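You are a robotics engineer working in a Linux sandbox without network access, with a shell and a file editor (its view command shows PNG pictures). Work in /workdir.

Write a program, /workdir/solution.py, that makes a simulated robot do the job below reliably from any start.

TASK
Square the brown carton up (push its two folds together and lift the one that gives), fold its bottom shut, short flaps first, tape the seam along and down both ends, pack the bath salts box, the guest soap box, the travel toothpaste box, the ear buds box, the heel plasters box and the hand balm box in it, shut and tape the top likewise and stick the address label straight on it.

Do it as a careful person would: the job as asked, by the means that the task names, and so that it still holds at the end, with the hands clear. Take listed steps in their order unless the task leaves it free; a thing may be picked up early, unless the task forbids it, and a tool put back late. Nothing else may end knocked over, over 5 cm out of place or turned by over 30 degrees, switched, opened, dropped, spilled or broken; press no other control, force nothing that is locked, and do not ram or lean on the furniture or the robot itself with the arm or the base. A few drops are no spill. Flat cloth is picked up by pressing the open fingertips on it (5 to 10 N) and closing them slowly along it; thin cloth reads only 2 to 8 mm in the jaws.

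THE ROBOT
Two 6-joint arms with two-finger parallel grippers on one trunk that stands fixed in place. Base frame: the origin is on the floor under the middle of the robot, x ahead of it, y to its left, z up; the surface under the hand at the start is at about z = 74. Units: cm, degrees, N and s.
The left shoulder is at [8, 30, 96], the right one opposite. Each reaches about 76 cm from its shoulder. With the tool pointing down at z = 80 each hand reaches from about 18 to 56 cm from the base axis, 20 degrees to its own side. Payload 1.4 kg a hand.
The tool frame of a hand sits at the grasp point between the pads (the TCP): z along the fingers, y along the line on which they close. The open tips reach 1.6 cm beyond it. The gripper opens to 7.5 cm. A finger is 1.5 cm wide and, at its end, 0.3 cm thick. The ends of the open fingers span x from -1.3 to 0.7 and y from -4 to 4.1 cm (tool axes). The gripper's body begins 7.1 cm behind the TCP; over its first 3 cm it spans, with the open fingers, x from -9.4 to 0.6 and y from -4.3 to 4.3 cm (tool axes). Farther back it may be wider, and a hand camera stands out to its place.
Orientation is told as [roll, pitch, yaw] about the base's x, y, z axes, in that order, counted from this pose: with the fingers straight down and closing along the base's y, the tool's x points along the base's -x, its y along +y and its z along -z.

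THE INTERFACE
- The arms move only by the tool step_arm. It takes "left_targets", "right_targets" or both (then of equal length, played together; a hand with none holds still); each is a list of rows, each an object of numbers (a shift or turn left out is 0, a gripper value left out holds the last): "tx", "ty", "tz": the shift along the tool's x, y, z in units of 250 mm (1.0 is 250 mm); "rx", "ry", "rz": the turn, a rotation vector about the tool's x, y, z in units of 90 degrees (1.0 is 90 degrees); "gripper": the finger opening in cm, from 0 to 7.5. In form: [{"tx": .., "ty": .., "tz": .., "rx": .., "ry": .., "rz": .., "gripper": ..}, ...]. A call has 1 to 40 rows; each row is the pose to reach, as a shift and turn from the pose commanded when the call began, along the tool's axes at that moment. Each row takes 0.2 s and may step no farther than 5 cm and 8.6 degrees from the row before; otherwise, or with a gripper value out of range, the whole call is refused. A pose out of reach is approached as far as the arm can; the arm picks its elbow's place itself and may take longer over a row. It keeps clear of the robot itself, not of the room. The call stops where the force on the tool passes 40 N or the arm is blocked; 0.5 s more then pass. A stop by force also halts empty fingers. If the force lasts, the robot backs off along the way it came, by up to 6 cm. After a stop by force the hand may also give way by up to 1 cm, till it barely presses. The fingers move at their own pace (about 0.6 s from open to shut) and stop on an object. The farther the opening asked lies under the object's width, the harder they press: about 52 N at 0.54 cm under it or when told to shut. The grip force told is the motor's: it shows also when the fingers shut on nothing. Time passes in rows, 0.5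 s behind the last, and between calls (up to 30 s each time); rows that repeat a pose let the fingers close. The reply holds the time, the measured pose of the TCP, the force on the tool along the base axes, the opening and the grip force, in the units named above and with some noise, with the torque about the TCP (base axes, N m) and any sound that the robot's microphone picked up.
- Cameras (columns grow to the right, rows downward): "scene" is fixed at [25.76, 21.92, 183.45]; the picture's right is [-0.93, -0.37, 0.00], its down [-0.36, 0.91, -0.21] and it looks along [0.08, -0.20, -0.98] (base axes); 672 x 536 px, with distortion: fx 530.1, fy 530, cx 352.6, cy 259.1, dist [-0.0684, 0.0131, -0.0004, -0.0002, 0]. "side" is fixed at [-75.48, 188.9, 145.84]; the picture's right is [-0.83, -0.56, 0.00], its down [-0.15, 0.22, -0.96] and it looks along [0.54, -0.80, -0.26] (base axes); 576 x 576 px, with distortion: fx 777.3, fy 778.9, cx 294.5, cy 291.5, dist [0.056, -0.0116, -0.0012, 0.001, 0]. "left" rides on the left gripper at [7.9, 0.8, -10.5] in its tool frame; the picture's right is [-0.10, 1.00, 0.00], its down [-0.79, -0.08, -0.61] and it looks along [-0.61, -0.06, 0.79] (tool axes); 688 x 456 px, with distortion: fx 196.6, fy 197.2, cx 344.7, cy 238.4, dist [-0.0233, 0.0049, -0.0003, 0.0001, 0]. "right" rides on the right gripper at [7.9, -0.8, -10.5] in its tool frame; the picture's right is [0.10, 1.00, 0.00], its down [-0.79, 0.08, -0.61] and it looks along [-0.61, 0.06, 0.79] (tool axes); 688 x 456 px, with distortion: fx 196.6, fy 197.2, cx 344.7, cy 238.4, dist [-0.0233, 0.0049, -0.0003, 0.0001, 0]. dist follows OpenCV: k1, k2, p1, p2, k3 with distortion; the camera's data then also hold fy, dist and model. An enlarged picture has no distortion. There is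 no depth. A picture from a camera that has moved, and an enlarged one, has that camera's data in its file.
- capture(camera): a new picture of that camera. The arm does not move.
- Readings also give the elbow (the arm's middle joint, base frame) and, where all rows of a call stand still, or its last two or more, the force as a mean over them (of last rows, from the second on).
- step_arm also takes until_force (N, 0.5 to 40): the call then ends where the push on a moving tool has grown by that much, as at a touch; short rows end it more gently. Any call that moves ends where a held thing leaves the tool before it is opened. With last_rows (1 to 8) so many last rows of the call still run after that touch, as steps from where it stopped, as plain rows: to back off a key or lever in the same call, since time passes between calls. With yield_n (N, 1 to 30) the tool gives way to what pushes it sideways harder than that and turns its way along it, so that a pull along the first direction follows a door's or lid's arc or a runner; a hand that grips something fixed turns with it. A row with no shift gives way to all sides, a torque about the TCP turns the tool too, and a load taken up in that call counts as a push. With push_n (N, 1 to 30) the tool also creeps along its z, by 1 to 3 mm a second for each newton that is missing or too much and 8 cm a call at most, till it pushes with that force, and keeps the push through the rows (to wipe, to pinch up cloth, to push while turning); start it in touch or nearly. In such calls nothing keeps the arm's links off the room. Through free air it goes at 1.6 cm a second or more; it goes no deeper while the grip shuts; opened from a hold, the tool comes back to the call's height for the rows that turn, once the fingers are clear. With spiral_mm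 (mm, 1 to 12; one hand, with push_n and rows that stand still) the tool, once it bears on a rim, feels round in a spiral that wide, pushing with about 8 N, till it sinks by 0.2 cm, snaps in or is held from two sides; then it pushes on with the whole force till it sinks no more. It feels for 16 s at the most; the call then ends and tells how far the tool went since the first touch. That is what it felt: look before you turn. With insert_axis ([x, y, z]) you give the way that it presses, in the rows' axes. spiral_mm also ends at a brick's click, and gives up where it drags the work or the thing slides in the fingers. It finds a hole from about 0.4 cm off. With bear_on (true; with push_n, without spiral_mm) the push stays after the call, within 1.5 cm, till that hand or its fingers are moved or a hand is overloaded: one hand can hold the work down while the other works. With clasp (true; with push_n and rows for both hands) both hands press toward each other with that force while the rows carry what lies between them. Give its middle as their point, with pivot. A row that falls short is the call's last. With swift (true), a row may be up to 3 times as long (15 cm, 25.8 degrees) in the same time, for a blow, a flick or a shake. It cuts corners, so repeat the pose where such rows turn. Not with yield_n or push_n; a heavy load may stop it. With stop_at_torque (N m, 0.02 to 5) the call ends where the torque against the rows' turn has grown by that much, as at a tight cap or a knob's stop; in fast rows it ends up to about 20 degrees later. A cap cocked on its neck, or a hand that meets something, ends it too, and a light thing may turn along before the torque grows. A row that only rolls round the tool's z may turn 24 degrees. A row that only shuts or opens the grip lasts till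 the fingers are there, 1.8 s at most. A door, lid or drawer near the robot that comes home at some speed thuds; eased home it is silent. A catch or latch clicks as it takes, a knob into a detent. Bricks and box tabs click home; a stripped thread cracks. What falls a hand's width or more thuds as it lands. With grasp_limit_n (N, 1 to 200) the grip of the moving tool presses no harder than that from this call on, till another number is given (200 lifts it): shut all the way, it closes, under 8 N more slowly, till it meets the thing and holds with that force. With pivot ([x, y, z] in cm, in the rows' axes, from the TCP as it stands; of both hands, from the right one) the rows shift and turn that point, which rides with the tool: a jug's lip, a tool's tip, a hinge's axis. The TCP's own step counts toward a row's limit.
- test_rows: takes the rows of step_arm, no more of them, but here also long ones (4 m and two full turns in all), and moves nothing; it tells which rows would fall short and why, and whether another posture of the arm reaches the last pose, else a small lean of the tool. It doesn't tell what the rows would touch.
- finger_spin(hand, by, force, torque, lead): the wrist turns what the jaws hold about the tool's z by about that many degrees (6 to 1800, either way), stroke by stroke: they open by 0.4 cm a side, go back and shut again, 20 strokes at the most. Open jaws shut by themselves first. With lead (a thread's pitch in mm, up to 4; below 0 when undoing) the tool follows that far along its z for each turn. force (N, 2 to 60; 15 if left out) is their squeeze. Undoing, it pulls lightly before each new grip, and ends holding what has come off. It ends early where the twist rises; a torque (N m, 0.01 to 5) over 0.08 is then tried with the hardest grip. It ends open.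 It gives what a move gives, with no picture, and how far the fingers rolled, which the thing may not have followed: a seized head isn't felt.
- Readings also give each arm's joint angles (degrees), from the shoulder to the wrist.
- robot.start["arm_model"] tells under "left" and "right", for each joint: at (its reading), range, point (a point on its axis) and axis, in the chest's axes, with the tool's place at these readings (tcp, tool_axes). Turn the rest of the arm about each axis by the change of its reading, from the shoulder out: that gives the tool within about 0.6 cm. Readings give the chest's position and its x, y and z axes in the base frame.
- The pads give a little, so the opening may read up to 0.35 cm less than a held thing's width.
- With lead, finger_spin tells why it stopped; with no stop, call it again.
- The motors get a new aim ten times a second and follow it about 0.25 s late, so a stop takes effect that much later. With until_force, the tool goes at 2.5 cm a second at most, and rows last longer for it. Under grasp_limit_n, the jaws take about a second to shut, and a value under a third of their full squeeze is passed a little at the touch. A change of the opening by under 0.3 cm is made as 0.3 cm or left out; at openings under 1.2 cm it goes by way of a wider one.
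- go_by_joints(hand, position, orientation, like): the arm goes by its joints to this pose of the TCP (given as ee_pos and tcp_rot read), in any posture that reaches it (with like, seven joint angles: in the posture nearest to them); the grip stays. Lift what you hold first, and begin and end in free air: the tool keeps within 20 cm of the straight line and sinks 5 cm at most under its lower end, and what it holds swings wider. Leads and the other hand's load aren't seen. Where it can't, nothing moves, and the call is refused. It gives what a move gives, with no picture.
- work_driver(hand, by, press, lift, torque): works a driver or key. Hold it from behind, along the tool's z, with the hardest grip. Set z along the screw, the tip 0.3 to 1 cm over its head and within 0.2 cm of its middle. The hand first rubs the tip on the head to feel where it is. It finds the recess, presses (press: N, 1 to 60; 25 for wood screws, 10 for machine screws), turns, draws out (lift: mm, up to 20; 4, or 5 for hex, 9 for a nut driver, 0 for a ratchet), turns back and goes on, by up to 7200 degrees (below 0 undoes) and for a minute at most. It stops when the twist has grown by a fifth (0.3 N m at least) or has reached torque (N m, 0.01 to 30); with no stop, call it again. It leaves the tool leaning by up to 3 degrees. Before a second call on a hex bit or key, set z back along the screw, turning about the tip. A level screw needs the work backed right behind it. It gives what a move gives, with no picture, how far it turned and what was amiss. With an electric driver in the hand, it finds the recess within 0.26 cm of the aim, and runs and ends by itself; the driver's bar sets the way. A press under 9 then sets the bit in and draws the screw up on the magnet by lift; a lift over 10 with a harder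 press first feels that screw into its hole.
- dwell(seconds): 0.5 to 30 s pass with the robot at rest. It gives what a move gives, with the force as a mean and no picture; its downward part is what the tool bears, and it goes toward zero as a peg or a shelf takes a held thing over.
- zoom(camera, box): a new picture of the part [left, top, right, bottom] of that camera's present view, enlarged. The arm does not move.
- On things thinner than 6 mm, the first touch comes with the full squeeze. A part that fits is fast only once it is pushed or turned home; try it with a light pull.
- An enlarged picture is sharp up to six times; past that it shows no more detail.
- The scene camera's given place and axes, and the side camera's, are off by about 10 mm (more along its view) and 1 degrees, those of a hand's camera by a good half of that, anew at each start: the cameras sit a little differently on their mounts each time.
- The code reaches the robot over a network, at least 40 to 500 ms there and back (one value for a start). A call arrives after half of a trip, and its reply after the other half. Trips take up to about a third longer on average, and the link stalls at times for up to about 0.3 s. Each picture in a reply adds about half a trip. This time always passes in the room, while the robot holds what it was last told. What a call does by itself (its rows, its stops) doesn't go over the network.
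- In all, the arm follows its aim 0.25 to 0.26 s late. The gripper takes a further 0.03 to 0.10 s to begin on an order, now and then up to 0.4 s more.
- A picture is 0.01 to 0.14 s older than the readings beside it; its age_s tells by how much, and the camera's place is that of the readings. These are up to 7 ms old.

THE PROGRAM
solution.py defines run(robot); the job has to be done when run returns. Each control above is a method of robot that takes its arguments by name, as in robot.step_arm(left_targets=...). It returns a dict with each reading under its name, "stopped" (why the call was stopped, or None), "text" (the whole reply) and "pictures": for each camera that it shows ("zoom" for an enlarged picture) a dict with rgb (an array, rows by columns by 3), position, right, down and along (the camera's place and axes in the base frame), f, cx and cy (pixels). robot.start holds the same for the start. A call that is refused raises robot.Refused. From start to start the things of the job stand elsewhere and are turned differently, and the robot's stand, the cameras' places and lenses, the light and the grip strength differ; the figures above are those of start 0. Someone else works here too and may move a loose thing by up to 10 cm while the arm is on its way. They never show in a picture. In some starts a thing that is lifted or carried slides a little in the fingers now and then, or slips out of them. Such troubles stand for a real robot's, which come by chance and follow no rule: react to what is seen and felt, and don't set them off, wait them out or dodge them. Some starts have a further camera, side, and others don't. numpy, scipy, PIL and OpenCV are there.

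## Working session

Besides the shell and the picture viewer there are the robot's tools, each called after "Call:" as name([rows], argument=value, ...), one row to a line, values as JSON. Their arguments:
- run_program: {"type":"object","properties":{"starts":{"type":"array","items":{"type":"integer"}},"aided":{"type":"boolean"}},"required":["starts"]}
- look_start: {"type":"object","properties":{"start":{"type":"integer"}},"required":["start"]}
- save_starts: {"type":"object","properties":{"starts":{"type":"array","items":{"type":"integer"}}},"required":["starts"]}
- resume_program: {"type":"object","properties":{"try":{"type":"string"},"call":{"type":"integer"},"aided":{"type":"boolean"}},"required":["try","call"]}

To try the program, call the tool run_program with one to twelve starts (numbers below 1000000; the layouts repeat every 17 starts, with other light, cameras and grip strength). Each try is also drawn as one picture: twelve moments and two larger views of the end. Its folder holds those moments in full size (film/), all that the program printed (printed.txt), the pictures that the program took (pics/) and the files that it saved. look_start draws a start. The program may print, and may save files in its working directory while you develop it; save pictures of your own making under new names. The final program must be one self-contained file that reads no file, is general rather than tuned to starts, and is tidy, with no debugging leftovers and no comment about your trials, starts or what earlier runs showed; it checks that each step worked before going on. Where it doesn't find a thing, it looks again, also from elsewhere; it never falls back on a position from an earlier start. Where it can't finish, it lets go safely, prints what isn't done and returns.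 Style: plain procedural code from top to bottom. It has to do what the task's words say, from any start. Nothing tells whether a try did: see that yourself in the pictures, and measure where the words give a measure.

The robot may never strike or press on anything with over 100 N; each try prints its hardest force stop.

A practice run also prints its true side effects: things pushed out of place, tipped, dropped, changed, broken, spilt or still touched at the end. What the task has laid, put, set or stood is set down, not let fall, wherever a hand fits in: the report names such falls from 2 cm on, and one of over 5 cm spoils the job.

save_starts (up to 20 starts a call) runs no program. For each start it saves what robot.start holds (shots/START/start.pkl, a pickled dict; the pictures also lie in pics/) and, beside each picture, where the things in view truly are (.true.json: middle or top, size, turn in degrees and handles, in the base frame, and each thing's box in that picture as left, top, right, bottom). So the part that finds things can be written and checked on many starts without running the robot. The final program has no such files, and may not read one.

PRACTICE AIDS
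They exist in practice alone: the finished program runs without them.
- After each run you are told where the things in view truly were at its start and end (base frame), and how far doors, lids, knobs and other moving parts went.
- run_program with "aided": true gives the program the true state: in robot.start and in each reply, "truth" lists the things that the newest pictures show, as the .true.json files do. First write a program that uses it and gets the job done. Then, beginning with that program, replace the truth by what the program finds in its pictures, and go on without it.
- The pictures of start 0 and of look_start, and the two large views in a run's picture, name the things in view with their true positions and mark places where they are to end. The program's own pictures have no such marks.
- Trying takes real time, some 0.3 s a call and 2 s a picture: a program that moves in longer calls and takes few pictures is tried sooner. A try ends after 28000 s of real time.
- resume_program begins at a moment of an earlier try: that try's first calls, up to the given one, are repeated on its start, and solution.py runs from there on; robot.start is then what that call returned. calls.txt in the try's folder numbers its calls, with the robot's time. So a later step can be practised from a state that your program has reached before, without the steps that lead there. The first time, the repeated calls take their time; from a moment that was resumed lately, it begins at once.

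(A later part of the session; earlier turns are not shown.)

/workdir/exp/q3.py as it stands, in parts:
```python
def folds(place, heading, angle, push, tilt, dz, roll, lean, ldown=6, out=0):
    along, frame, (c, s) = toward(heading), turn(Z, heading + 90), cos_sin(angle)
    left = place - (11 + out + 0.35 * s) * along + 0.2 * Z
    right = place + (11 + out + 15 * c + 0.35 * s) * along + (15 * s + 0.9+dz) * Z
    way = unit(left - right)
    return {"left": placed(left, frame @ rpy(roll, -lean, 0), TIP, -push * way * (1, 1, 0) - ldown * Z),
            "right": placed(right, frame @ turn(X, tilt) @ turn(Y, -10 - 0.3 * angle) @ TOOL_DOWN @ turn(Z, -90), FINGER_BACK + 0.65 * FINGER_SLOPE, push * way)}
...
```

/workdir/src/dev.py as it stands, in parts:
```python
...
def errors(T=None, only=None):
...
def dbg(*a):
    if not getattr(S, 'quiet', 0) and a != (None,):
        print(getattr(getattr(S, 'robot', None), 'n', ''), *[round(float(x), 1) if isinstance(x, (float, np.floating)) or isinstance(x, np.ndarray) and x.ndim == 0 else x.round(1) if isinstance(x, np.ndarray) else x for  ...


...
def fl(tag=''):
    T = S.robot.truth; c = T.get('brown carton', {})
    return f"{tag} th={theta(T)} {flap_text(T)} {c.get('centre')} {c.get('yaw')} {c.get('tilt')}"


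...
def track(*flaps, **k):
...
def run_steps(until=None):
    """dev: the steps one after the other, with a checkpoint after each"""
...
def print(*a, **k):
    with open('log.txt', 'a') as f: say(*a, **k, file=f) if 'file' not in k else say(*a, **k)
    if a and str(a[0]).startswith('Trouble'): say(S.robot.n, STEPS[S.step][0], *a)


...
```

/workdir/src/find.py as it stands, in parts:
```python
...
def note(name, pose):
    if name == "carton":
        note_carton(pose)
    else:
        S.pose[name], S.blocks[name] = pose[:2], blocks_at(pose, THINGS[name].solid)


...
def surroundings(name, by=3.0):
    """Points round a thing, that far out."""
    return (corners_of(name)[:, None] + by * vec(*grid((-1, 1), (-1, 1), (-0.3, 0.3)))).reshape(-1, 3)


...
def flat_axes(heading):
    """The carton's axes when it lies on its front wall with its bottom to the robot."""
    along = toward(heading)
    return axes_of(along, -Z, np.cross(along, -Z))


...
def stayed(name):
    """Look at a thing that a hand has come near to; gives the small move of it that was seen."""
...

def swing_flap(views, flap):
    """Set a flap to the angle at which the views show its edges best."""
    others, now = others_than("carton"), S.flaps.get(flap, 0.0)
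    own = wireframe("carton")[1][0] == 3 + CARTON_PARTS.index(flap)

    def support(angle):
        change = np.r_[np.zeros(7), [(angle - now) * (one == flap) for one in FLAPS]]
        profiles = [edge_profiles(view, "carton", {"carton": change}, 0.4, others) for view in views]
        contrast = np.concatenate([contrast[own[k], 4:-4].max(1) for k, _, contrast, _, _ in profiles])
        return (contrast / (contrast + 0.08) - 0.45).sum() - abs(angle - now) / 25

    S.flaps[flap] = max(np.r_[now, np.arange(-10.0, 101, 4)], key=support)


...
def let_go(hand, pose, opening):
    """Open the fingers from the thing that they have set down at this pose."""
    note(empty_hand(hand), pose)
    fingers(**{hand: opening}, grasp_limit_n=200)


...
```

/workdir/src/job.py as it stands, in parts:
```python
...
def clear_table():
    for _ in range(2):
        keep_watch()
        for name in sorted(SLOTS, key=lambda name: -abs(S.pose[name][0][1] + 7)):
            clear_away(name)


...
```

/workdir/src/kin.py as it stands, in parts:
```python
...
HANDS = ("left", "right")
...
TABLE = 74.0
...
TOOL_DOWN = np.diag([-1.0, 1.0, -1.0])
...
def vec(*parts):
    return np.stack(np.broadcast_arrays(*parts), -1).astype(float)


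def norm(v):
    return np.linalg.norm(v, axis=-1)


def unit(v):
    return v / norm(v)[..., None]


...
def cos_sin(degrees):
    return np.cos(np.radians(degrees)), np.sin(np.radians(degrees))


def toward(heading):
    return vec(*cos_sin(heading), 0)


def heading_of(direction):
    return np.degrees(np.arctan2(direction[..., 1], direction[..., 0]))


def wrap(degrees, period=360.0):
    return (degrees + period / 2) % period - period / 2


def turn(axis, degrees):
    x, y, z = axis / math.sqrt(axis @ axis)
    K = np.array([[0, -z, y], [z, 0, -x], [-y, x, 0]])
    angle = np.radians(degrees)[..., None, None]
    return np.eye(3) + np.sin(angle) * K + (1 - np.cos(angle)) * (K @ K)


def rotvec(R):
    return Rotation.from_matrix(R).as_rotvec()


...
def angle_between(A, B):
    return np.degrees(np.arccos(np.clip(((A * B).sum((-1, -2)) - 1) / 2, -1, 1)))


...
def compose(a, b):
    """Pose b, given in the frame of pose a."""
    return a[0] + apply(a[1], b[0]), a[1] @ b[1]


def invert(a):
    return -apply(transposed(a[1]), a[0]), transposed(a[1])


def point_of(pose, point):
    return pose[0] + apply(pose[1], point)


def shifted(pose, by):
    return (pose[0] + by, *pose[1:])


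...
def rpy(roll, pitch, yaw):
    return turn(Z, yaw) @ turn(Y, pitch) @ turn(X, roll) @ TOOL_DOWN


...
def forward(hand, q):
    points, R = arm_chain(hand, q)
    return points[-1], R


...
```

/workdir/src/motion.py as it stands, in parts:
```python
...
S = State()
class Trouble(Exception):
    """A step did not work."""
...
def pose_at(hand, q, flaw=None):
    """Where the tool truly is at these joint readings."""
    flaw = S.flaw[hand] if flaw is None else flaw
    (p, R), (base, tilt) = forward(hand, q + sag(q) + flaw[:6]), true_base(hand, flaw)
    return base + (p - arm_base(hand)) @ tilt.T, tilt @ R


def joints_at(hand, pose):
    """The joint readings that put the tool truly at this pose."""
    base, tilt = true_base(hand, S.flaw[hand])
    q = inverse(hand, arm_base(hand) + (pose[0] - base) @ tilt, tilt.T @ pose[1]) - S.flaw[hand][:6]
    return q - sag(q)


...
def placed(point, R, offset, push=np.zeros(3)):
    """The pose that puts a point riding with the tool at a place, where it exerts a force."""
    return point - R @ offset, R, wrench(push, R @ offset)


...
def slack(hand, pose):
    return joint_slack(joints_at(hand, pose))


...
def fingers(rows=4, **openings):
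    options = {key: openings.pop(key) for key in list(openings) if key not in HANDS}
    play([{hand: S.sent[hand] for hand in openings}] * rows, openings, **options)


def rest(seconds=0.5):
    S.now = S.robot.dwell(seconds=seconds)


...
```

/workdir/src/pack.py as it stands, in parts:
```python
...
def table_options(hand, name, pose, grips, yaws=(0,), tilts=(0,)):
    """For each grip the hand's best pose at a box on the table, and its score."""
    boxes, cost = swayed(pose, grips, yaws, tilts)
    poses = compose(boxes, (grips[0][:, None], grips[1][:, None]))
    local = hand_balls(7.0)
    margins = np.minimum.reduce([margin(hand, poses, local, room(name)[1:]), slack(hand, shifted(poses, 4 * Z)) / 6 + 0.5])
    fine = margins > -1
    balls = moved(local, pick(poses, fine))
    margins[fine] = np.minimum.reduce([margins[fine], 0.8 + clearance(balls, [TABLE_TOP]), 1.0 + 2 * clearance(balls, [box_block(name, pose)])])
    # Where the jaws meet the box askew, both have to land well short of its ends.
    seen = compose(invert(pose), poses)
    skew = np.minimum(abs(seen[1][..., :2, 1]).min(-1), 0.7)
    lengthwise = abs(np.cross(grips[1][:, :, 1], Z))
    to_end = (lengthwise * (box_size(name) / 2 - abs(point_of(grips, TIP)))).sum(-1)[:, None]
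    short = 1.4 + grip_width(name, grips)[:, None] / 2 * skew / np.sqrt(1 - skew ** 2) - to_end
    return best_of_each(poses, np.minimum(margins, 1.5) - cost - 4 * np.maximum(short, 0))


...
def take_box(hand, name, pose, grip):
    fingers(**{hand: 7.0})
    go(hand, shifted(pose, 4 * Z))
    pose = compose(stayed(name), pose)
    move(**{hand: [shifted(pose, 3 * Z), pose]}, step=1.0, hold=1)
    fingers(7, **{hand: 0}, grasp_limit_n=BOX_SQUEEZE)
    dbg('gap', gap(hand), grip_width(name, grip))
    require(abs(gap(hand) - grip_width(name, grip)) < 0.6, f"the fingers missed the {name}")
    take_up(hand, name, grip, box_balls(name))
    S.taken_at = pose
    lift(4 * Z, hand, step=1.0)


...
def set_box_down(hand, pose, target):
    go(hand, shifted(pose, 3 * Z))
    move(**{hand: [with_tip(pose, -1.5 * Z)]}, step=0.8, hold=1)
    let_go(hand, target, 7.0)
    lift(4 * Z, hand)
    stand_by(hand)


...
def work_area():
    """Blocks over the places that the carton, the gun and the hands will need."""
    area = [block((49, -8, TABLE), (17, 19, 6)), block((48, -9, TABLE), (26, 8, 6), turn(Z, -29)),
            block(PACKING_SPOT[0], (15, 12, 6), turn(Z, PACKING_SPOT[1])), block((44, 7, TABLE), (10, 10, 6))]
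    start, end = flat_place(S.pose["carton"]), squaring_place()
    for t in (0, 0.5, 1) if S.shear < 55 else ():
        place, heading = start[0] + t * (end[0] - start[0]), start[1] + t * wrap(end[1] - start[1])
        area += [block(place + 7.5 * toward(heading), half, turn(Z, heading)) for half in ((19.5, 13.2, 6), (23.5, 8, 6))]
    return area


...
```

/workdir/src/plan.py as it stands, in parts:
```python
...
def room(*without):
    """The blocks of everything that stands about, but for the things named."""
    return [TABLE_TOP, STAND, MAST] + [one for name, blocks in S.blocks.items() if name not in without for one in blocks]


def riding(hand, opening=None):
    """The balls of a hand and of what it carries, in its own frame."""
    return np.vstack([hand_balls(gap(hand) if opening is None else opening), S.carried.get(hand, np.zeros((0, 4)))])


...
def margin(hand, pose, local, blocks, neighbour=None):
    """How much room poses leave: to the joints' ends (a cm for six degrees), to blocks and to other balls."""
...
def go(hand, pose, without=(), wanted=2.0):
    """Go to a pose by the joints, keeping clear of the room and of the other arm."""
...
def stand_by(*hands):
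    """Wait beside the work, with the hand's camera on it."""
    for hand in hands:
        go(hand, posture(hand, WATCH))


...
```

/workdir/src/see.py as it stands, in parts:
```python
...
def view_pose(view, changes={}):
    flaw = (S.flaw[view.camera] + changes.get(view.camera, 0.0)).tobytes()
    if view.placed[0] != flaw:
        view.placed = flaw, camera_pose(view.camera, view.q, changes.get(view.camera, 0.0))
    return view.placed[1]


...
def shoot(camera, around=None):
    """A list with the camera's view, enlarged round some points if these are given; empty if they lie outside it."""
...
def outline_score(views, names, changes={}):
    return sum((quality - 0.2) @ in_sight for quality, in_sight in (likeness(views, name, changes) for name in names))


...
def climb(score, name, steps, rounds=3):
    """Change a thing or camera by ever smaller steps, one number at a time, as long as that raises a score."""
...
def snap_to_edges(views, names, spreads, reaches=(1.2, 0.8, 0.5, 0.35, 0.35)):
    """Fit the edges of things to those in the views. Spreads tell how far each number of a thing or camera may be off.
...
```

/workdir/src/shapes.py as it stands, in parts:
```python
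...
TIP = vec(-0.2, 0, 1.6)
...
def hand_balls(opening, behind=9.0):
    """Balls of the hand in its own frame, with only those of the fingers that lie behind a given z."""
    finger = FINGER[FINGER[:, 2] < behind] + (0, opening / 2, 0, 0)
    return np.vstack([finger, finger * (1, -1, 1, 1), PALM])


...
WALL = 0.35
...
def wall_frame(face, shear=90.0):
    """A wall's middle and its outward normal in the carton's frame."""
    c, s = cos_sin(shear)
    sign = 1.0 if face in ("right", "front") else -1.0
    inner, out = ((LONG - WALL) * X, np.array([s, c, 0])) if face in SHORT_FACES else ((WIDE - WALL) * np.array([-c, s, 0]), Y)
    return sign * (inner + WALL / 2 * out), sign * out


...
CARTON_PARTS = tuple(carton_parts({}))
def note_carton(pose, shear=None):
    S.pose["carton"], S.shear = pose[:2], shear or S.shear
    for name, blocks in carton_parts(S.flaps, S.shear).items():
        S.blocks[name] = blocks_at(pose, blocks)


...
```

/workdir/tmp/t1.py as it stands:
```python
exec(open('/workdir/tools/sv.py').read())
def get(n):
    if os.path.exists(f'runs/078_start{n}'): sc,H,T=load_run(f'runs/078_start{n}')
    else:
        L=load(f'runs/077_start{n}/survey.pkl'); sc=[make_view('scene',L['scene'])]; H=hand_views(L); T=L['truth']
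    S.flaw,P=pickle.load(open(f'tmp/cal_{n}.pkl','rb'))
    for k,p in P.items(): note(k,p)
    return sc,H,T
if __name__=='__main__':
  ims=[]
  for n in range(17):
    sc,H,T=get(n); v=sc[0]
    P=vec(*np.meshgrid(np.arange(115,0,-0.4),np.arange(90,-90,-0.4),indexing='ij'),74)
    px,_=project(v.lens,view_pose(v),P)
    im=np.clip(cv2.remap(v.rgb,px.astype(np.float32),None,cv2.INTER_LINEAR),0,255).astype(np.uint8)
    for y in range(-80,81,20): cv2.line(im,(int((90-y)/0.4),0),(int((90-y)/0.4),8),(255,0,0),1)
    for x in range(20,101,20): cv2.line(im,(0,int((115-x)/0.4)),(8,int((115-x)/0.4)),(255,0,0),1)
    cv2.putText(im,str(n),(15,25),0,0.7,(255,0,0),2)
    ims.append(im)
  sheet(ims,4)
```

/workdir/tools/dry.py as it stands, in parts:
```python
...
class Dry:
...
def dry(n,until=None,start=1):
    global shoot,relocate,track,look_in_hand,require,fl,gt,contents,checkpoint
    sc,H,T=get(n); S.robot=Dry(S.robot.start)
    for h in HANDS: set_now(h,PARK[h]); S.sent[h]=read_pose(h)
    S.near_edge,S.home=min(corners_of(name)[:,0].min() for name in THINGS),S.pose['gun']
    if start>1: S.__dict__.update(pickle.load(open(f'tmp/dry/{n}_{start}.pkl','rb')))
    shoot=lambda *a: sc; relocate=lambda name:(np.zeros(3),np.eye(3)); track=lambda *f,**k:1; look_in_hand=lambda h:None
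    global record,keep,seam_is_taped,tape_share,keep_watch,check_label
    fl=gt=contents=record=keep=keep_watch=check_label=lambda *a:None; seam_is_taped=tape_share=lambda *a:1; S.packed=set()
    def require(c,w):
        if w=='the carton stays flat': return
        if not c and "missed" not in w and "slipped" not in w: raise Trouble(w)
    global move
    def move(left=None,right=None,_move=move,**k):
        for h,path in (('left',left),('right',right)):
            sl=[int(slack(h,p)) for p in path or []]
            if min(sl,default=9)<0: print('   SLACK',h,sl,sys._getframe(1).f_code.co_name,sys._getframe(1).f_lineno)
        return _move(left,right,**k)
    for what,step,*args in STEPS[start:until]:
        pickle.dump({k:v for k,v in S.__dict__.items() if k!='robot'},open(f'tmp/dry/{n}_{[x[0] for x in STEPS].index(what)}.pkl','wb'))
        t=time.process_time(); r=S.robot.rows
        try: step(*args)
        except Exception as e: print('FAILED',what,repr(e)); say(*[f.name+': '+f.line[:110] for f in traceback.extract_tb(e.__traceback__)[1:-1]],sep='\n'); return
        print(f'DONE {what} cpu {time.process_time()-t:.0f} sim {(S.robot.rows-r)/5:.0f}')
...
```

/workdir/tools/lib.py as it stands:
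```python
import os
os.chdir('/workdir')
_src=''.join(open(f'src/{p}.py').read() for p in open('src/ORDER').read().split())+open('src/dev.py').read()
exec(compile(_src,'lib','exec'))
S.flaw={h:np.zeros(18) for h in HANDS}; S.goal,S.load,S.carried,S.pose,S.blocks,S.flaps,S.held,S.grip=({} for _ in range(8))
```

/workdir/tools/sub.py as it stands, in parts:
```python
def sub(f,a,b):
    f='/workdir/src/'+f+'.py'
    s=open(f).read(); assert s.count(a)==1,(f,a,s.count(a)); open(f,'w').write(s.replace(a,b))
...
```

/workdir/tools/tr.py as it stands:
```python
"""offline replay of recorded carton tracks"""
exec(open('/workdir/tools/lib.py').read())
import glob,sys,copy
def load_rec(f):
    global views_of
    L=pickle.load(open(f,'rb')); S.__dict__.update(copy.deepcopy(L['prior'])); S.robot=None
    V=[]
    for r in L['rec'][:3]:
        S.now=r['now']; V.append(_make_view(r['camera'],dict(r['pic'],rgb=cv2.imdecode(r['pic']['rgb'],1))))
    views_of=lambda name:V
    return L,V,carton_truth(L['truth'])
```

```bash
cd /workdir && cat > tmp/b6.py <<'E'
exec(open('/workdir/tools/tr.py').read()); print=say
for f in sorted(glob.glob(sys.argv[1]+'/rec_*_k.pkl')):
    L,V,_=load_rec(f); v=V[0]; h=v.camera; names=list(S.pose); P0=pose_at(h,v.q); C0=view_pose(v)
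    sp=np.zeros(18); sp[12:15]=1
    climb(lambda c: outline_score(V,names,c),h,sp)
    sp[3:6]=1
    r=snap_to_edges(V,names,{h:sp*30},(1.5,1.2,0.8,0.5,0.35,0.35)); P=pose_at(h,v.q)
    print(v.q.round(0),'tcp',(P[0]-P0[0]).round(1),'rot',np.degrees(rotvec(P[1]@P0[1].T)).round(1),'real-read',(P[0]-forward(h,v.q)[0]).round(1),np.degrees(rotvec(P[1]@forward(h,v.q)[1].T)).round(1),round(r['carton'],2),round(r['ear buds box'],2))
E
python3 tmp/b6.py runs/098_start12
```

```text
[-21.  48.  75.  15.  25.  38.] tcp [-0.3  0.3  0. ] rot [ 0.1 -0.3  0.6] real-read [-0.7  0.1  0.6] [-0.8 -2.2  2.6] 0.88 0.84
[-21.  59.  55.  24.  25.  38.] tcp [-0.3  0.3  0.2] rot [ 0.1 -0.3  0.5] real-read [-0.8  0.2  0.7] [-0.6 -2.1  2.5] 0.88 0.8
[-21.  64.  45.  29.  25.  38.] tcp [-0.1  0.4  0.1] rot [ 0.2 -0.3  0.6] real-read [-0.6  0.3  0.6] [-0.6 -2.   2.6] 0.88 0.79
[-22.  68.  37.  33.  25.  38.] tcp [ 0.3  0.7 -0. ] rot [ 0.2 -0.1  0.8] real-read [-0.2  0.5  0.5] [-0.6 -1.9  2.8] 0.84 0.75
[-22.  71.  32.  35.  25.  38.] tcp [ 0.7  0.9 -0.2] rot [0.2 0.1 1. ] real-read [0.2 0.8 0.3] [-0.6 -1.6  3. ] 0.85 0.84
[-22.  73.  27.  38.  25.  38.] tcp [ 1.   1.1 -0.3] rot [0.2 0.3 1.2] real-read [0.5 1.  0.2] [-0.6 -1.4  3.2] 0.81 0.84
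[-22.  76.  22.  40.  25.  38.] tcp [ 1.2  1.3 -0.3] rot [0.2 0.2 1.4] real-read [0.7 1.2 0.2] [-0.6 -1.5  3.4] 0.86 0.8
[-21.  72.  33.  35.  25.  38.] tcp [ 0.7  0.9 -0.4] rot [0.2 0.5 1. ] real-read [0.2 0.7 0.1] [-0.5 -1.2  3. ] 0.85 0.84
[-21.  65.  45.  29.  26.  38.] tcp [-0.   0.4 -0.1] rot [0.1 0.1 0.6] real-read [-0.5  0.2  0.4] [-0.6 -1.7  2.6] 0.82 0.79
[-21.  48.  75.  16.   0.  -0.] tcp [-0.1  0.  -0. ] rot [0.2 0.4 0.1] real-read [-0.5 -0.2  0.7] [-1.1 -2.1  2.1] 0.78 0.84
[-21.  58.  54.  25.  -0.  -0.] tcp [-0.1  0.1  0.1] rot [-0.   0.2  0. ] real-read [-0.5 -0.1  0.7] [-1.3 -2.2  2.1] 0.84 0.84
[-21.  63.  44.  30.  -0.  -0.] tcp [ 0.   0.3 -0. ] rot [-0.   0.3  0.2] real-read [-0.4  0.   0.6] [-1.3 -2.1  2.2] 0.82 0.84
[-22.  67.  37.  34.  -0.  -0.] tcp [ 0.4  0.4 -0.2] rot [0.  0.4 0.4] real-read [-0.1  0.2  0.4] [-1.2 -2.   2.4] 0.8 0.84
[-22.  70.  32.  36.  -0.  -0.] tcp [ 0.7  0.8 -0.3] rot [0.  0.6 0.6] real-read [0.3 0.5 0.3] [-1.2 -1.8  2.7] 0.78 0.84
[-22.  72.  28.  38.  -0.  -0.] tcp [ 0.9  1.  -0.3] rot [0.  0.6 0.8] real-read [0.4 0.7 0.3] [-1.2 -1.8  2.9] 0.77 0.84
[-22.  74.  24.  40.  -0.  -0.] tcp [ 1.2  1.2 -0.3] rot [0.1 0.9 1. ] real-read [0.7 0.9 0.2] [-1.2 -1.5  3.1] 0.76 0.84
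[-21.  72.  31.  37.  -0.  -0.] tcp [ 0.7  0.9 -0.4] rot [0.1 0.8 0.8] real-read [0.3 0.6 0.2] [-1.1 -1.6  2.8] 0.79 0.84
[-21.  65.  44.  30.  -0.  -0.] tcp [ 0.1  0.3 -0.1] rot [0.1 0.5 0.3] real-read [-0.4  0.1  0.5] [-1.2 -1.9  2.3] 0.82 0.84
[-10.  43.  75.  42.  -0.  -0.] tcp [-0.  -0.2  0. ] rot [ 0.   0.5 -0.1] real-read [-0.1 -0.3  0.3] [-0.1 -2.6  1.9] 0.89 0.81
[-10.  54.  55.  51.  -0.  -0.] tcp [-0.1 -0.2  0.1] rot [-0.1  0.2 -0.2] real-read [-0.2 -0.3  0.3] [-0.2 -2.8  1.8] 0.88 0.84
[-10.  59.  45.  56.  -1.  -0.] tcp [ 0.   0.1 -0. ] rot [-0.1  0.2  0.1] real-read [-0.1 -0.   0.2] [-0.2 -2.7  2.1] 0.82 0.82
[-10.  63.  38.  59.  -1.  -0.] tcp [ 0.3  0.4 -0.1] rot [-0.   0.2  0.5] real-read [0.1 0.3 0.1] [-0.1 -2.7  2.5] 0.84 0.84
[-10.  66.  32.  62.  -1.  -0.] tcp [ 0.5  0.7 -0.2] rot [-0.1  0.3  0.8] real-read [0.3 0.6 0. ] [-0.1 -2.7  2.8] 0.84 0.82
[-10.  68.  28.  64.  -1.  -0.] tcp [ 0.7  0.9 -0.3] rot [-0.   0.3  1. ] real-read [ 0.5  0.8 -0. ] [-0.1 -2.6  3. ] 0.84 0.84
[-10.  70.  24.  66.  -1.  -1.] tcp [ 0.8  1.1 -0.3] rot [-0.   0.2  1.2] real-read [ 0.6  1.  -0.1] [-0.1 -2.7  3.2] 0.85 0.82
[-10.  66.  33.  62.  -1.  -0.] tcp [ 0.5  0.7 -0.3] rot [-0.   0.5  0.9] real-read [ 0.3  0.6 -0. ] [-0.  -2.5  2.9] 0.87 0.8
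[-9. 60. 45. 55. -0. -0.] tcp [ 0.   0.3 -0.1] rot [-0.   0.3  0.4] real-read [-0.1  0.2  0.2] [-0.  -2.7  2.4] 0.87 0.82
```

```bash
cd /workdir && python3 - <<'E'
s=open('tools/dry.py').read()
s=s.replace("""            if min(sl,default=9)<0""","""            if path and sys._getframe(1).f_code.co_name!='go':
                b=min(joints_at(h,p)[2] for p in path)
                if b<44 and 'BEND' in os.environ: print('   bend',h,int(b),sys._getframe(1).f_code.co_name,sys._getframe(2).f_code.co_name)
            if min(sl,default=9)<0""")
open('tools/dry.py','w').write(s)
E
export OMP_NUM_THREADS=1 OPENBLAS_NUM_THREADS=1; (BEND=1 python3 tools/dry.py 5 2>&1 | grep -E "bend|FAIL|SLACK" | uniq > tmp/o5.txt &) ; BEND=1 python3 tools/dry.py 13 2>&1 | grep -E "bend|FAIL|SLACK" | uniq > tmp/o13.txt; sleep 20; paste tmp/o5.txt tmp/o13.txt | cut -c1-150
```

```text
   bend left 34 take_box shift_box	   bend left 36 take_box shift_box
   bend left 33 lift take_box	   bend left 36 lift take_box
142 overbend 0.6 (hd -51 lean 12 q [77.  5. 22.]) (hd -51 lean 12 q [57.  5. 21.]) (hd 80 lean 36 q [ 73. -34. -30.]) (hd 55 lean 24 q [ 44. -14. -37.
   bend left 42 roll_tape tape_seam	   bend right 27 lift take_box
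   bend left 43 lift take_box	131 overbend 0.6 (hd -55 lean 24 q [58.  7. 22.]) (hd -51 lean 12 q [58.  2. 21.]) (hd 80 lean 36 q [ 69. -34. -46.]) (h
   bend left 38 break_short_flaps fold_short_flaps	   bend left 41 roll_tape tape_seam
439 overbend 0.6 (hd -55 lean 24 q [47.  6. 12.]) (hd -51 lean 12 q [56.  3. 11.]) (hd 80 lean 36 q [ 63. -36. -60.]) (hd 55 lean 24 q [ 30. -18. -50.
   bend left 37 roll_tape tape_seam	   bend right 39 take_box pack_box
FAILED stick the label on Trouble('the arm finds no free way')	   bend right 37 lift take_box
	   bend left 43 push_flap fork_flap
	   bend left 40 break_short_flaps fold_short_flaps
	414 overbend 0.6 (hd -55 lean 24 q [48.  3. 12.]) (hd -51 lean 12 q [58. -0. 11.]) (hd 80 lean 36 q [ 61. -36. -62.]) (hd 55 lean 24 q [ 28. -18. -51
	   bend right 39 stick_label put_label_on
```

```bash
cd /workdir && cat src/fold.py
```

```text
# ---------------------------------------------------------------- folding flaps

TIP_BALL = vec(-0.2, 0, 1.1)
FORK, SPREAD = 3.5, 6.5
BREAK_ANGLES = (0, 15, 30, 45, 60, 75, 90)
BREAK_REACH = (6.0, 6.0, 6.2, 6.3, 6.0, 5.6, 5.3)
INTO_PINCH, OVER_FLAP = -1.2 * Z, 3.0 * Z


def with_tip(pose, push, tip=TIP_BALL):
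    """The same pose, pushing with the fingertips."""
    return placed(point_of(pose, tip), pose[1], tip, push)


def facing(face):
    pair = SHORT_FACES if face in SHORT_FACES else LONG_FACES
    return pair[face == pair[0]]


def outward(face):
    return S.pose["carton"][1] @ wall_frame(face, S.shear)[1]


def seam_direction():
    """The way that the tape runs: along the carton, from the robot's right to its left."""
    along = S.pose["carton"][1][:, 0]
    return along * np.sign(along[1])


def faces_for_hands(pair):
    """The face of a pair that lies on each hand's side."""
    left = max(pair, key=lambda face: outward(face)[1])
    return {"left": left, "right": facing(left)}


def note_flaps(pair, end, angle):
    S.flaps.update({(face, end): angle for face in pair})
    note_carton(S.pose["carton"])


def flap_spot(face, end, angle, reach=None):
    """Where the middle of the fingertips lies when they touch a flap's outer face, and that face's normal."""
    pose = compose(S.pose["carton"], flap_frame(face, end, angle, S.shear))
    reach = np.interp(angle, BREAK_ANGLES, BREAK_REACH) if reach is None else reach
    return point_of(pose, vec(0, reach, 0.6 + WALL / 2)), pose[1][:, 2]


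def folded_with(face, end):
    """A flap and those that it comes to lie on."""
    return [(face, end)] + [(short, end) for short in SHORT_FACES if face in LONG_FACES]


def flap_blocks(face, end, angle):
    return blocks_at(S.pose["carton"], [flap_block(face, end, angle, S.shear)])


def touches(hand, spot, normal, touched, blocks, rival, R=ORIENTATIONS, opening=0.0):
    """All poses with the fingertips at a spot on some blocks' face, and their margins."""
    R = R[R[:, :, 2] @ normal < -0.25]
    poses = spot - R @ TIP_BALL, R
    return poses, np.minimum(margin(hand, poses, hand_balls(opening, 1.0), blocks, rival),
                             3 * clearance(moved(hand_balls(opening, -1.0), poses), touched))


def best_touch(hand, spot, normal, rival, shifts=()):
    """The pose that presses most squarely on a spot of the carton and leaves room, also for these shifts, and its margin."""
    poses, margins = touches(hand, spot, normal, room(), room(*CARTON_PARTS), rival)
    margins = np.minimum.reduce([margins] + [slack(hand, shifted(poses, by)) / 6 for by in (4 * normal, *shifts)])
    k = np.argmax(np.minimum(margins, 2.0) - poses[1][:, :, 2] @ normal)
    return pick(poses, k), margins[k]


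def ghost(spot, out):
    """Balls about where a hand will be that reaches for a spot from outside and above."""
    return np.array([(*(spot + d * unit(out + 1.5 * Z)), d / 3) for d in (1, 4, 8, 12)])


def push_flap(hand, face, end, path, tip, holding):
    """Fold a flap as hard as it takes, while the other hand backs the light carton."""
    helper, out = other(hand), outward(face)
    push, held = 4.0 if face in SHORT_FACES else 6.0, where(helper)[0]
    for pose, angle in zip(path[1:], BREAK_ANGLES[1:]):
        normal = flap_spot(face, end, angle)[1]
        for _ in range(4):
            move(**{hand: [with_tip(pose, -push * normal, tip)], helper: [with_tip(holding, push * (normal @ out) * out)]}, step=1.0)
            slid = (where(helper)[0] - held) @ out
            lag = (point_of(where(hand), tip) - point_of(pose, tip) - slid * out) @ normal + 0.08 * push
            push = np.clip(push + 1.8 * (lag - 0.4), 2.0, 18.0)
            if lag < 1.0:
                break


def fork_tip(flip):
    return vec(-0.2, flip * (FORK / 2 + 0.15), 1.3)


def fork_options(hand, face, end, angle, flip, rival, leans):
    """Poses in which the open fingers straddle a flap at this angle and the outer one's pad bears on it, and their margins."""
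    slant, lean = grid(range(-60, 61, 6), leans)
    c, s = cos_sin(slant)
    R = S.pose["carton"][1] @ flap_frame(face, end, lean)[1] @ tool(vec(s, -c, 0), flip * Z)
    spot, normal = flap_spot(face, end, angle)
    poses = spot - 0.3 * normal - R @ fork_tip(flip), R
    margins = margin(hand, poses, hand_balls(FORK), room(*folded_with(face, end)), rival)
    return poses, margins if angle else np.minimum(margins, slack(hand, shifted(poses, OVER_FLAP)) / 6 + 0.5)


def plan_fork(hand, face, end, rival, first=(0,), later=range(-40, 1, 8)):
    """The pinch of a flap, the poses that fold it with the outer finger, and their least margin."""
    plans = [smoothest(hand, [fork_options(hand, face, end, angle, flip, rival, later if angle else first) for angle in BREAK_ANGLES])
             for flip in (1, -1)]
    path, least = max(plans, key=lambda plan: plan[1])
    return shifted(path[0], (FORK / 2 - 0.15 - WALL / 2) * outward(face) + INTO_PINCH), path, least


def fork_flap(hand, face, end, path, holding):
    """Let go of a pinched flap and fold it."""
    fingers(**{hand: FORK})
    move(**{hand: path[:1]}, step=1.0)
    push_flap(hand, face, end, path, fork_tip(np.sign(path[0][1][:, 1] @ outward(face))), holding)


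def plan_short_breaks(end):
    """The right hand's pinch of its short flap, each hand's poses that fold its flap, and the least margin."""
    faces = faces_for_hands(SHORT_FACES)
    rival = ghost(flap_spot(faces["right"], end, 0)[0], np.zeros(3))
    pinch, paths, margins = {}, {}, {}
    for hand in ("left", "right", "left"):
        pinch[hand], paths[hand], margins[hand] = plan_fork(hand, faces[hand], end, rival)
        rival = body_balls(hand, pinch[hand], hand_balls(0))
    return pinch["right"], paths, min(margins.values())


def break_short_flaps(end):
    """Fold the short flaps for the first time: the left one while the right one is pinched, which keeps the
    carton square, and the right one while the left hand backs the end wall."""
    faces = faces_for_hands(SHORT_FACES)
    pinch, paths, least = plan_short_breaks(end)
    dbg("break short", least.round(1), *[desc(h, paths[h][k]) for h in HANDS for k in (0, -1)])
    stop, out = flap_spot(faces["left"], end, 0, -0.9)
    fingers(left=FORK, right=5)
    go("left", shifted(paths["left"][0], OVER_FLAP + out))
    go("right", shifted(pinch, OVER_FLAP - INTO_PINCH))
    stayed("carton")
    move([shifted(paths["left"][0], out)], [pinch], step=1.0)
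    fingers(5, right=0)
    pinched("right")
    fork_flap("left", faces["left"], end, paths["left"], pinch)
    dbg(fl('left'))
    move(paths["left"][:2:-1] + [shifted(paths["left"][3], 3 * Z)], [pinch], step=1.5)
    note_flaps([faces["left"]], end, 45.0)
    backing, also = best_touch("left", stop, out, np.vstack([body_balls("right", pose, hand_balls(FORK)) for pose in paths["right"]]))
    dbg("backing", also, desc("left", backing))
    fingers(left=0)
    go("left", shifted(backing, 2.5 * out))
    move([backing], step=0.8)
    fork_flap("right", faces["right"], end, paths["right"], backing)
    dbg(fl('right'))
    move([backing, shifted(backing, 2.5 * out)], paths["right"][:2:-1] + [shifted(paths["right"][3], 3 * Z)], step=1.5)
    note_flaps([faces["right"]], end, 45.0)


OVERBEND = (20, 55, 90, 120, 148)


def plan_overbend(end):
    """For each hand the poses that press its short flap deep into the carton, and the least margin."""
    faces = faces_for_hands(SHORT_FACES)
    blocks = room(*[(face, end) for face in SHORT_FACES])
    rivals = [ghost(flap_spot(faces["right"], end, angle)[0], outward(faces["right"])) for angle in OVERBEND]
    paths, margins = {}, {}
    for hand in 2 * HANDS:
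        face = faces[hand]
        paths[hand], margins[hand] = smoothest(hand, [
            touches(hand, *flap_spot(face, end, angle, 5.0 + (angle < 60)), flap_blocks(face, end, max(angle, 40)), blocks, rival)
            for angle, rival in zip(OVERBEND, rivals)])
        rivals = [body_balls(hand, pose, hand_balls(0, 1.0)) for pose in paths[hand]]
    return paths, min(margins.values())


def overbend_short_flaps(end):
    """Press both short flaps in so far and so long that they spring back to about level."""
    faces = faces_for_hands(SHORT_FACES)
    paths, least = plan_overbend(end)
    dbg("overbend", least.round(1), *[desc(h, paths[h][k]) for h in HANDS for k in (0, -1)])
    fingers(left=0, right=0)
    for hand in HANDS:
        go(hand, paths[hand][0])
    move(**{hand: [with_tip(pose, -min(3, angle / 30) * flap_spot(faces[hand], end, angle)[1])
                   for pose, angle in zip(paths[hand], OVERBEND)] for hand in HANDS}, step=1.0)
    rest(20)
    dbg(fl("held"))
    move(**{hand: paths[hand][::-1] for hand in HANDS}, step=1.5)
    note_flaps(SHORT_FACES, end, 90.0)


def side_touches(spot, normal, touched, blocks, rival):
    """The right hand touches a long side with both fingers, side by side, so that the carton cannot swivel."""
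    R = aim(heading_of(seam_direction()) - 90, np.arange(30, 80, 5), np.zeros(10))
    return touches("right", spot, normal, touched, blocks, rival, R, SPREAD)


def plan_long_breaks(end):
    """The left hand's pinch and poses for the far flap, the right one's for the near flap and wall, and the least margin."""
    faces = faces_for_hands(LONG_FACES)
    far, near = faces["left"], faces["right"]
    stop, out = flap_spot(near, end, 0, -0.8)
    pinch, far_path, least = plan_fork("left", far, end, ghost(stop, 3 * out))
    rival = body_balls("left", pinch, hand_balls(0))
    _, near_path, also = plan_fork("right", near, end, rival, (-16, -24, -32), (-16, -24, -32))
    blocks = room("walls", *folded_with(near, end))
    backing, third = smoothest("right", [side_touches(stop + d * out, out, room(), blocks, rival) for d in (2.5, 0)])
    return pinch, far_path, near_path, backing, min(least, also, third)


def break_long_flaps(end):
    """Fold each long flap down and hold it till its crease gives; they spring back about half way."""
    faces = faces_for_hands(LONG_FACES)
    pinch, far_path, near_path, backing, least = plan_long_breaks(end)
    dbg("break long", least.round(1), desc("left", pinch), desc("left", far_path[-1]), desc("right", near_path[0]), desc("right", near_path[-1]), desc("right", backing[1]))
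    fingers(left=5, right=FORK)
    go("left", shifted(pinch, OVER_FLAP - INTO_PINCH))
    go("right", shifted(near_path[0], OVER_FLAP + outward(faces["right"])))
    stayed("carton")
    move([pinch], [shifted(near_path[0], outward(faces["right"]))], step=1.0)
    fingers(5, left=0)
    pinched("left")
    fork_flap("right", faces["right"], end, near_path, pinch)
    move([pinch], [with_tip(near_path[-1], -8 * Z)])
    rest(15)
    move(right=near_path[:0:-1], step=1.5)
    dbg(fl("back"))
    note_flaps([faces["right"]], end, 53.0)
    fingers(right=SPREAD)
    go("right", backing[0])
    move(right=backing[1:], step=0.8)
    fork_flap("left", faces["left"], end, far_path[:5], backing[1])
    move([far_path[3], far_path[2], shifted(far_path[2], 4 * Z)], backing[::-1], step=1.5)
    note_flaps([faces["left"]], end, 37.0)


def pinches(depth, alongs=(0.0,)):
    """Ways to pinch a flap, in its own frame: anywhere along it, slanted within its plane and either way round."""
    along, slant, flip = grid(alongs, range(-60, 61, 6), (1, -1))
    c, s = cos_sin(slant)
    return vec(along, FLAP - depth, 0), tool(vec(s, -c, 0), vec(0, 0, flip))


def carry_by_short_flaps(end, target):
    """Pinch both short flaps, set the carton down at a pose and pull it square."""
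    faces = faces_for_hands(SHORT_FACES)
    start, grips, paths = S.pose["carton"], pinches(1.3), {}
    flaps = lambda hand, t: compose(between(start, target, t), flap_frame(faces[hand], end, 0, S.shear + t * (91 - S.shear)))
    for hand in HANDS:
        own = [one for name, blocks in carton_parts(S.flaps).items() if name != (faces[hand], end) for one in blocks]
        first = compose(flaps(hand, 0), grips)
        margins = np.minimum.reduce([margin(hand, first, hand_balls(5), room((faces[hand], end))), slack(hand, shifted(first, OVER_FLAP - INTO_PINCH)) / 6,
                             margin(hand, compose(flaps(hand, 1), grips), hand_balls(3), room(*CARTON_PARTS) + blocks_at(target, own))])
        k = np.argmax(np.minimum(margins, 2.5) - abs(grips[1][:, 0, 2]))
        paths[hand] = [shifted(compose(flaps(hand, t), pick(grips, k)), 0.5 * Z * (0 < t < 1)) for t in np.linspace(0, 1, 7)]
        dbg('carry', hand, margins[k])
    fingers(left=5, right=5)
    for hand in HANDS:
        go(hand, shifted(paths[hand][0], OVER_FLAP - INTO_PINCH))
    stayed("carton")
    move(**{hand: paths[hand][:1] for hand in HANDS}, step=1.0)
    fingers(5, left=0, right=0)
    pinched(*HANDS)
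    move(**paths, step=1.0, hold=2)
    fingers(left=4, right=4)
    lift(OVER_FLAP - INTO_PINCH, *HANDS)
    note_carton(target, 90.0)


def angles_of(pair, end):
    return np.array([S.flaps.get((face, end), 0.0) for face in pair])


def look_at_flaps(pair, end):
    stand_by(*HANDS)
    track(*[(face, end) for face in pair])
    return angles_of(pair, end)


def fold_short_flaps(end):
    if angles_of(SHORT_FACES, end).min() < 25:
        break_short_flaps(end)
        look_at_flaps(SHORT_FACES, end)
    overbend_short_flaps(end)
    require(look_at_flaps(SHORT_FACES, end).min() > 72, "the short flaps do not stay down")
```

```bash
cd /workdir && cat > src/square.py <<'E'


# ---------------------------------------------------------------- squaring the carton up

# For each angle between the walls: the push along the diagonal, the pushes down on the left and the right fold, the
# right fingers' tilt toward the carton, the height of the left fingertips, and how far the carton has slid along.
SQUARING = np.array([(9, 18, 6, 0, 15, 0.2, 0), (15, 20, 6, 0, 15, 0.2, 0), (21, 20, 6, 0, 15, 0.2, 0), (30, 18, 6, 0, 14, 0.2, 0),
                     (50, 11, 4, 0, 10, 0.2, 0), (70, 7, 2, 0, 4, 0.4, 0), (88, 5, 0, 0, 0, 0.9, 1), (105, 4, 0, 2, -5, 0.6, 1),
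                     (120, 3, 0, 6, -8, 0.6, 1)])
SPRING_BACK = ((130, 7), (138, 6), (125, 4), (110, 2), (95, 1), (85, 0))
PRYING = ((9, 13), (9, 16), (9, 19), (12, 23), (20, 24), (28, 21), (36, 18), (40, 16))
FINGER_BACK, FINGER_SLOPE = vec(-1.3, 0, 1.6), vec(-0.7, 0, -1)


def flat_place(pose):
    """Where the lying carton's lower wall has its middle, and its heading."""
    return point_of(pose, wall_frame("front", S.shear)[0]) * (1, 1, 0) + TABLE * Z, heading_of(pose[1][:, 0])


def note_flat(place, heading, shear):
    R = flat_axes(heading)
    note_carton((place + WALL / 2 * Z - R @ wall_frame("front", shear)[0], R), shear)


def squaring_place():
    return vec(47.5, np.clip(flat_place(S.pose["carton"])[0][1], -3, 3), TABLE), -90.0


def at_folds(place, heading, angle, push, left_down=5.0, down=0.0, tilt=15.0, height=0.2, leans=(8.0, 10.0), out=0.0, roll=None):
    """The hands' poses at the two folds. The right fold lies under the sloping back of the fingers and rises with them.

    With a roll, the left hand is open and the edge of its outer pad bears on the lower layer of the card alone."""
    along, frame, (c, s) = toward(heading), turn(Z, heading + 90), cos_sin(angle)
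    left = place - (11 + out + 0.35 * s) * along + height * Z
    right = place + (11 + out + 15 * c + 0.35 * s) * along + (15 * s + (0.4 if roll else 0.7)) * Z
    way, up_the_slope = unit(left - right), 0.6 + angle / 40 if roll else 1.4
    left_axes = frame @ (rpy(-roll, 8 - leans[0], 0) if roll else rpy(-30 - max(angle - 60, 0) / 3, -leans[0], 0))
    right_axes = frame @ turn(X, tilt) @ turn(Y, -leans[1] - 0.3 * min(angle, 70)) @ TOOL_DOWN @ turn(Z, -90)
    return {"left": placed(left, left_axes, TIP + 3.75 * bool(roll) * Y, -push * way * (1, 1, 0) - left_down * Z),
            "right": placed(right, right_axes, FINGER_BACK + up_the_slope * FINGER_SLOPE, push * way - down * Z)}


def reach_for_folds(**style):
    """The hands' leans that suit the carton's place best, and their poses just outside the folds."""
    options = np.arange(-22.0, 45, 6)
    leans, outside = [], {}
    for hand in HANDS:
        poses = [at_folds(*flat_place(S.pose["carton"]), S.shear, 0, 4, leans=(lean, lean), out=1.6, **style)[hand] for lean in options]
        margins = [min(margin(hand, pose[:2], riding(hand), room(*CARTON_PARTS)[1:]), slack(hand, shifted(pose, 4 * Z)) / 6, 2.5) for pose in poses]
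        k = np.argmax(margins - abs(options - 8) / 30)
        dbg('folds', hand, options[k], margins[k])
        leans.append(options[k])
        outside[hand] = poses[k]
    return np.array(leans), outside


def move_both(rows, **options):
    move(**{hand: [row[hand] for row in rows] for hand in HANDS}, **options)


def raised(row, by):
    return {hand: shifted(pose[:2], by * Z) for hand, pose in row.items()}


def take_by_folds(**style):
    """Take the lying carton between the fingertips and slide it to where it is squared; gives that place and heading."""
    fingers(left=7.5 * ("roll" in style), right=0)
    for hand, pose in raised(reach_for_folds(**style)[1], 4).items():
        go(hand, pose)
    stayed("carton")
    (place, heading), target = flat_place(S.pose["carton"]), squaring_place()
    leans, outside = reach_for_folds(**style)
    move_both([raised(outside, 3), outside], step=0.8, hold=1)
    move_both([at_folds(place + t * (target[0] - place), heading + t * wrap(target[1] - heading), S.shear, push * (1 - S.shear / 100),
                        leans=leans + t * ((8, 10) - leans), **style)
               for t, push in ((0, 0), (0, 6), (0, 11), (0.25, 11), (0.5, 11), (0.75, 11), (1, 11))], step=0.9, swing=3.0)
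    note_flat(*target, S.shear)
    dbg(fl('slid'))
    return target


def pry_open(roll, tilt, strength):
    """Push the folds of the flat carton together and lift the right one till the carton gapes."""
    place, heading = take_by_folds(roll=roll, tilt=tilt)

    def at(angle, push, down, out=0.0):
        return at_folds(place, heading, angle, push, down, tilt=tilt, out=out, roll=roll)

    for angle, push in PRYING:
        move_both([at(max(angle, S.shear), strength * push, 6)], step=1.0, hold=1)
        dbg(fl(angle))
    rest(3.0)
    move_both([at(28, 6, 3), at(20, 0, 1), at(18, 0, 0, 2.0), raised(at(18, 0, 0, 3.0), 5)], step=1.0)
    note_flat(place, heading, 12.0)


def push_folds_together():
    """Push the folds together, lift the right one and lead it on well past square, since the creases spring back."""
    place, heading = take_by_folds()
    slide = max(place[1] + 3, 0) * toward(heading)
    rows = [at_folds(place + slid * slide, heading, *stage) for *stage, slid in SQUARING[SQUARING[:, 0] >= S.shear - 3]]
    move_both([row for row in rows for _ in range(2)], step=1.0)
    dbg(fl('pushed'))
    move([shifted(rows[-1]["left"][:2], 14 * unit(Z - toward(heading)))])
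    rows = [at_folds(place + slide, heading, angle, 0, 0, down, -8)["right"] for angle, down in SPRING_BACK]
    move(right=[row for row in rows for _ in range(2)] + [shifted(rows[-1][:2], 5 * toward(heading) + 3 * Z)], step=1.0)
    note_flat(place + slide, heading, 88.0)


def square_up():
    track()
    for style in ((38, 12, 1.0), (43, 18, 1.1), (34, 6, 1.2)):
        if S.shear < 14:
            pry_open(*style)
            stand_by(*HANDS)
            track()
        if 5.5 < S.shear < 55:
            push_folds_together()
            stand_by(*HANDS)
            track()
        if S.shear >= 55:
            return
        clear_table()
    raise Trouble("the carton stays flat")
E
python3 - <<'E'
exec(open('/workdir/tools/sub.py').read())
sub('find','''def swing_flap(''','''def seen_from(hand, name):
    """The move that takes a thing to where the hand over it sees it, which also makes up for that arm's errors."""
    before, spread = S.pose[name], np.array([1.0, 1.0, 0.4, 0, 0, 4])
    views = shoot(hand, surroundings(name))
    if views:
        climb(lambda changes: outline_score(views, [name], changes), name, spread)
        fit, seen = snap_to_edges(views, [name], {name: spread})[name], S.pose[name]
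        note(name, before)
        dbg('seen from', hand, fit * 100, seen[0] - before[0], angle_between(seen[1], before[1]))
        if fit > 0.6 and norm(seen[0] - before[0]) < 2.4 and angle_between(seen[1], before[1]) < 8:
            return compose(seen, invert(before))
    return stayed(name)


def swing_flap(''')
sub('pack','''    fingers(**{hand: 7.0})
    go(hand, shifted(pose, 4 * Z))
    pose = compose(stayed(name), pose)
''','''    fingers(**{hand: 7.5})
    go(hand, shifted(pose, 4 * Z))
    pose = compose(seen_from(hand, name), pose)
''')
sub('pack','local = hand_balls(7.0)','local = hand_balls(7.5)')
sub('pack','let_go(hand, target, 7.0)','let_go(hand, target, 7.5)')
sub('pack','((19.5, 13.2, 6), (23.5, 8, 6))','((19.5, 13.2, 6), (24.5, 8, 6))')
E
cat tools/sub.py; cat > exp/sq.py <<'E'
def main():
    run_steps(6)
E
export OMP_NUM_THREADS=1 OPENBLAS_NUM_THREADS=1; sed -i 's/global record,keep,/global seen_from,record,keep,/; s/    fl=gt=contents=record/    seen_from=lambda h,n:(np.zeros(3),np.eye(3)); fl=gt=contents=record/' tools/dry.py
(python3 tools/dry.py 0,1,2,3,4,5,6,7,8 5 > tmp/oa.txt 2>&1 &); python3 tools/dry.py 9,10,11,12,13,14,15,16 5 > tmp/ob.txt 2>&1; sleep 30; cat tmp/oa.txt tmp/ob.txt | grep -E "===|folds|FAIL|SLACK|shift" | cut -c1-60 | awk '/===/{printf "\n%s: ",$3;next} /folds/{printf "%s%s/%s ",substr($3,1,1),$4,$5;next} /shift/{printf "[%s] ",$3; next} {printf "%s ",$0}'
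```

```text
def sub(f,a,b):
    f='/workdir/src/'+f+'.py'
    s=open(f).read(); assert s.count(a)==1,(f,a,s.count(a)); open(f,'w').write(s.replace(a,b))
def redef(f,name,new):
    import re
    f='/workdir/src/'+f+'.py'; s=open(f).read()
    m=list(re.finditer(r'^def %s\(.*?(?=\n\n\n|\n\Z)'%name,s,flags=re.S|re.M)); assert len(m)==1,(name,len(m))
    open(f,'w').write(s[:m[0].start()]+new.strip('\n')+s[m[0].end():] if new else s[:m[0].start()]+s[m[0].end()+3:])

0: [travel] [ear] l14.0/1.5 r8.0/1.7 l14.0/1.5 r8.0/1.7 l8.0/1.7 r8.0/2.5 l8.0/1.7 r8.0/2.5 
1: [heel] [hand] [ear] l8.0/2.5 r8.0/2.5 l8.0/2.5 r8.0/2.5 l8.0/2.5 r8.0/2.5 l8.0/2.5 r8.0/2.5 
2: [hand] [heel] [guest] [travel] l8.0/2.5 r8.0/2.5 l8.0/2.5 r8.0/2.5 l8.0/2.5 r8.0/2.5 l8.0/2.5 r8.0/2.5 
3: [travel] [ear] l8.0/0.5 r8.0/2.5 l8.0/0.5 r8.0/2.5 l8.0/1.7 r8.0/2.5 l8.0/1.7 r8.0/2.5 
4: [travel] [hand] [ear] l8.0/2.5 r38.0/2.3 l8.0/2.5 r38.0/2.3 l44.0/2.4 r8.0/2.5 l44.0/2.4 r8.0/2.5 
5: [guest] [hand] [ear] [travel] l8.0/2.5 r8.0/2.5 l8.0/2.5 r8.0/2.5 l8.0/2.5 r8.0/2.5 l8.0/2.5 r8.0/2.5 
6: [hand] [guest] [ear] l14.0/2.5 r8.0/2.5 l14.0/2.5 r8.0/2.5 l8.0/2.5 r8.0/2.5 l8.0/2.5 r8.0/2.5 
7: [travel] [hand] [ear] l8.0/2.1 r8.0/2.5 l8.0/2.1 r8.0/2.5 l8.0/2.5 r8.0/2.5 l8.0/2.5 r8.0/2.5 
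8: [hand] [travel] [bath] [heel] l8.0/2.5 r8.0/2.5 l8.0/2.5 r8.0/2.5 l8.0/2.5 r8.0/2.5 l8.0/2.5 r8.0/2.5 
9: [hand] [ear] [heel] [guest] l8.0/2.5 r8.0/2.5 l8.0/2.5 r8.0/2.5 l26.0/2.5 r8.0/2.5 l26.0/2.5 r8.0/2.5 
10: [travel] [hand] [ear] l-22.0/-0.6 r8.0/0.8 l-22.0/-0.6 r8.0/0.8 l8.0/2.5 r8.0/2.5 l8.0/2.5 r8.0/2.5 
11: [guest] [heel] [ear] l14.0/2.4 r8.0/2.5 l14.0/2.4 r8.0/2.5 l8.0/2.5 r8.0/2.5 l8.0/2.5 r8.0/2.5 
12: [heel] [hand] [ear] l8.0/2.5 r8.0/2.5 l8.0/2.5 r8.0/2.5 l8.0/2.5 r8.0/2.5 l8.0/2.5 r8.0/2.5 
13: [hand] [travel] [ear] l8.0/2.5 r8.0/2.5 l8.0/2.5 r8.0/2.5 l8.0/2.5 r8.0/2.5 l8.0/2.5 r8.0/2.5 
14: [guest] [hand] [travel] [ear] l8.0/2.5 r8.0/2.5 l8.0/2.5 r8.0/2.5 l8.0/2.5 r8.0/2.5 l8.0/2.5 r8.0/2.5 
15: [guest] [hand] [ear] l32.0/2.5 r8.0/2.5 l32.0/2.5 r8.0/2.5 l8.0/2.5 r8.0/2.5 l8.0/2.5 r8.0/2.5 
16: [hand] [ear] l26.0/2.5 r8.0/2.5 l26.0/2.5 r8.0/2.5 l8.0/2.5 r8.0/2.5 l8.0/2.5 r8.0/2.5 
```

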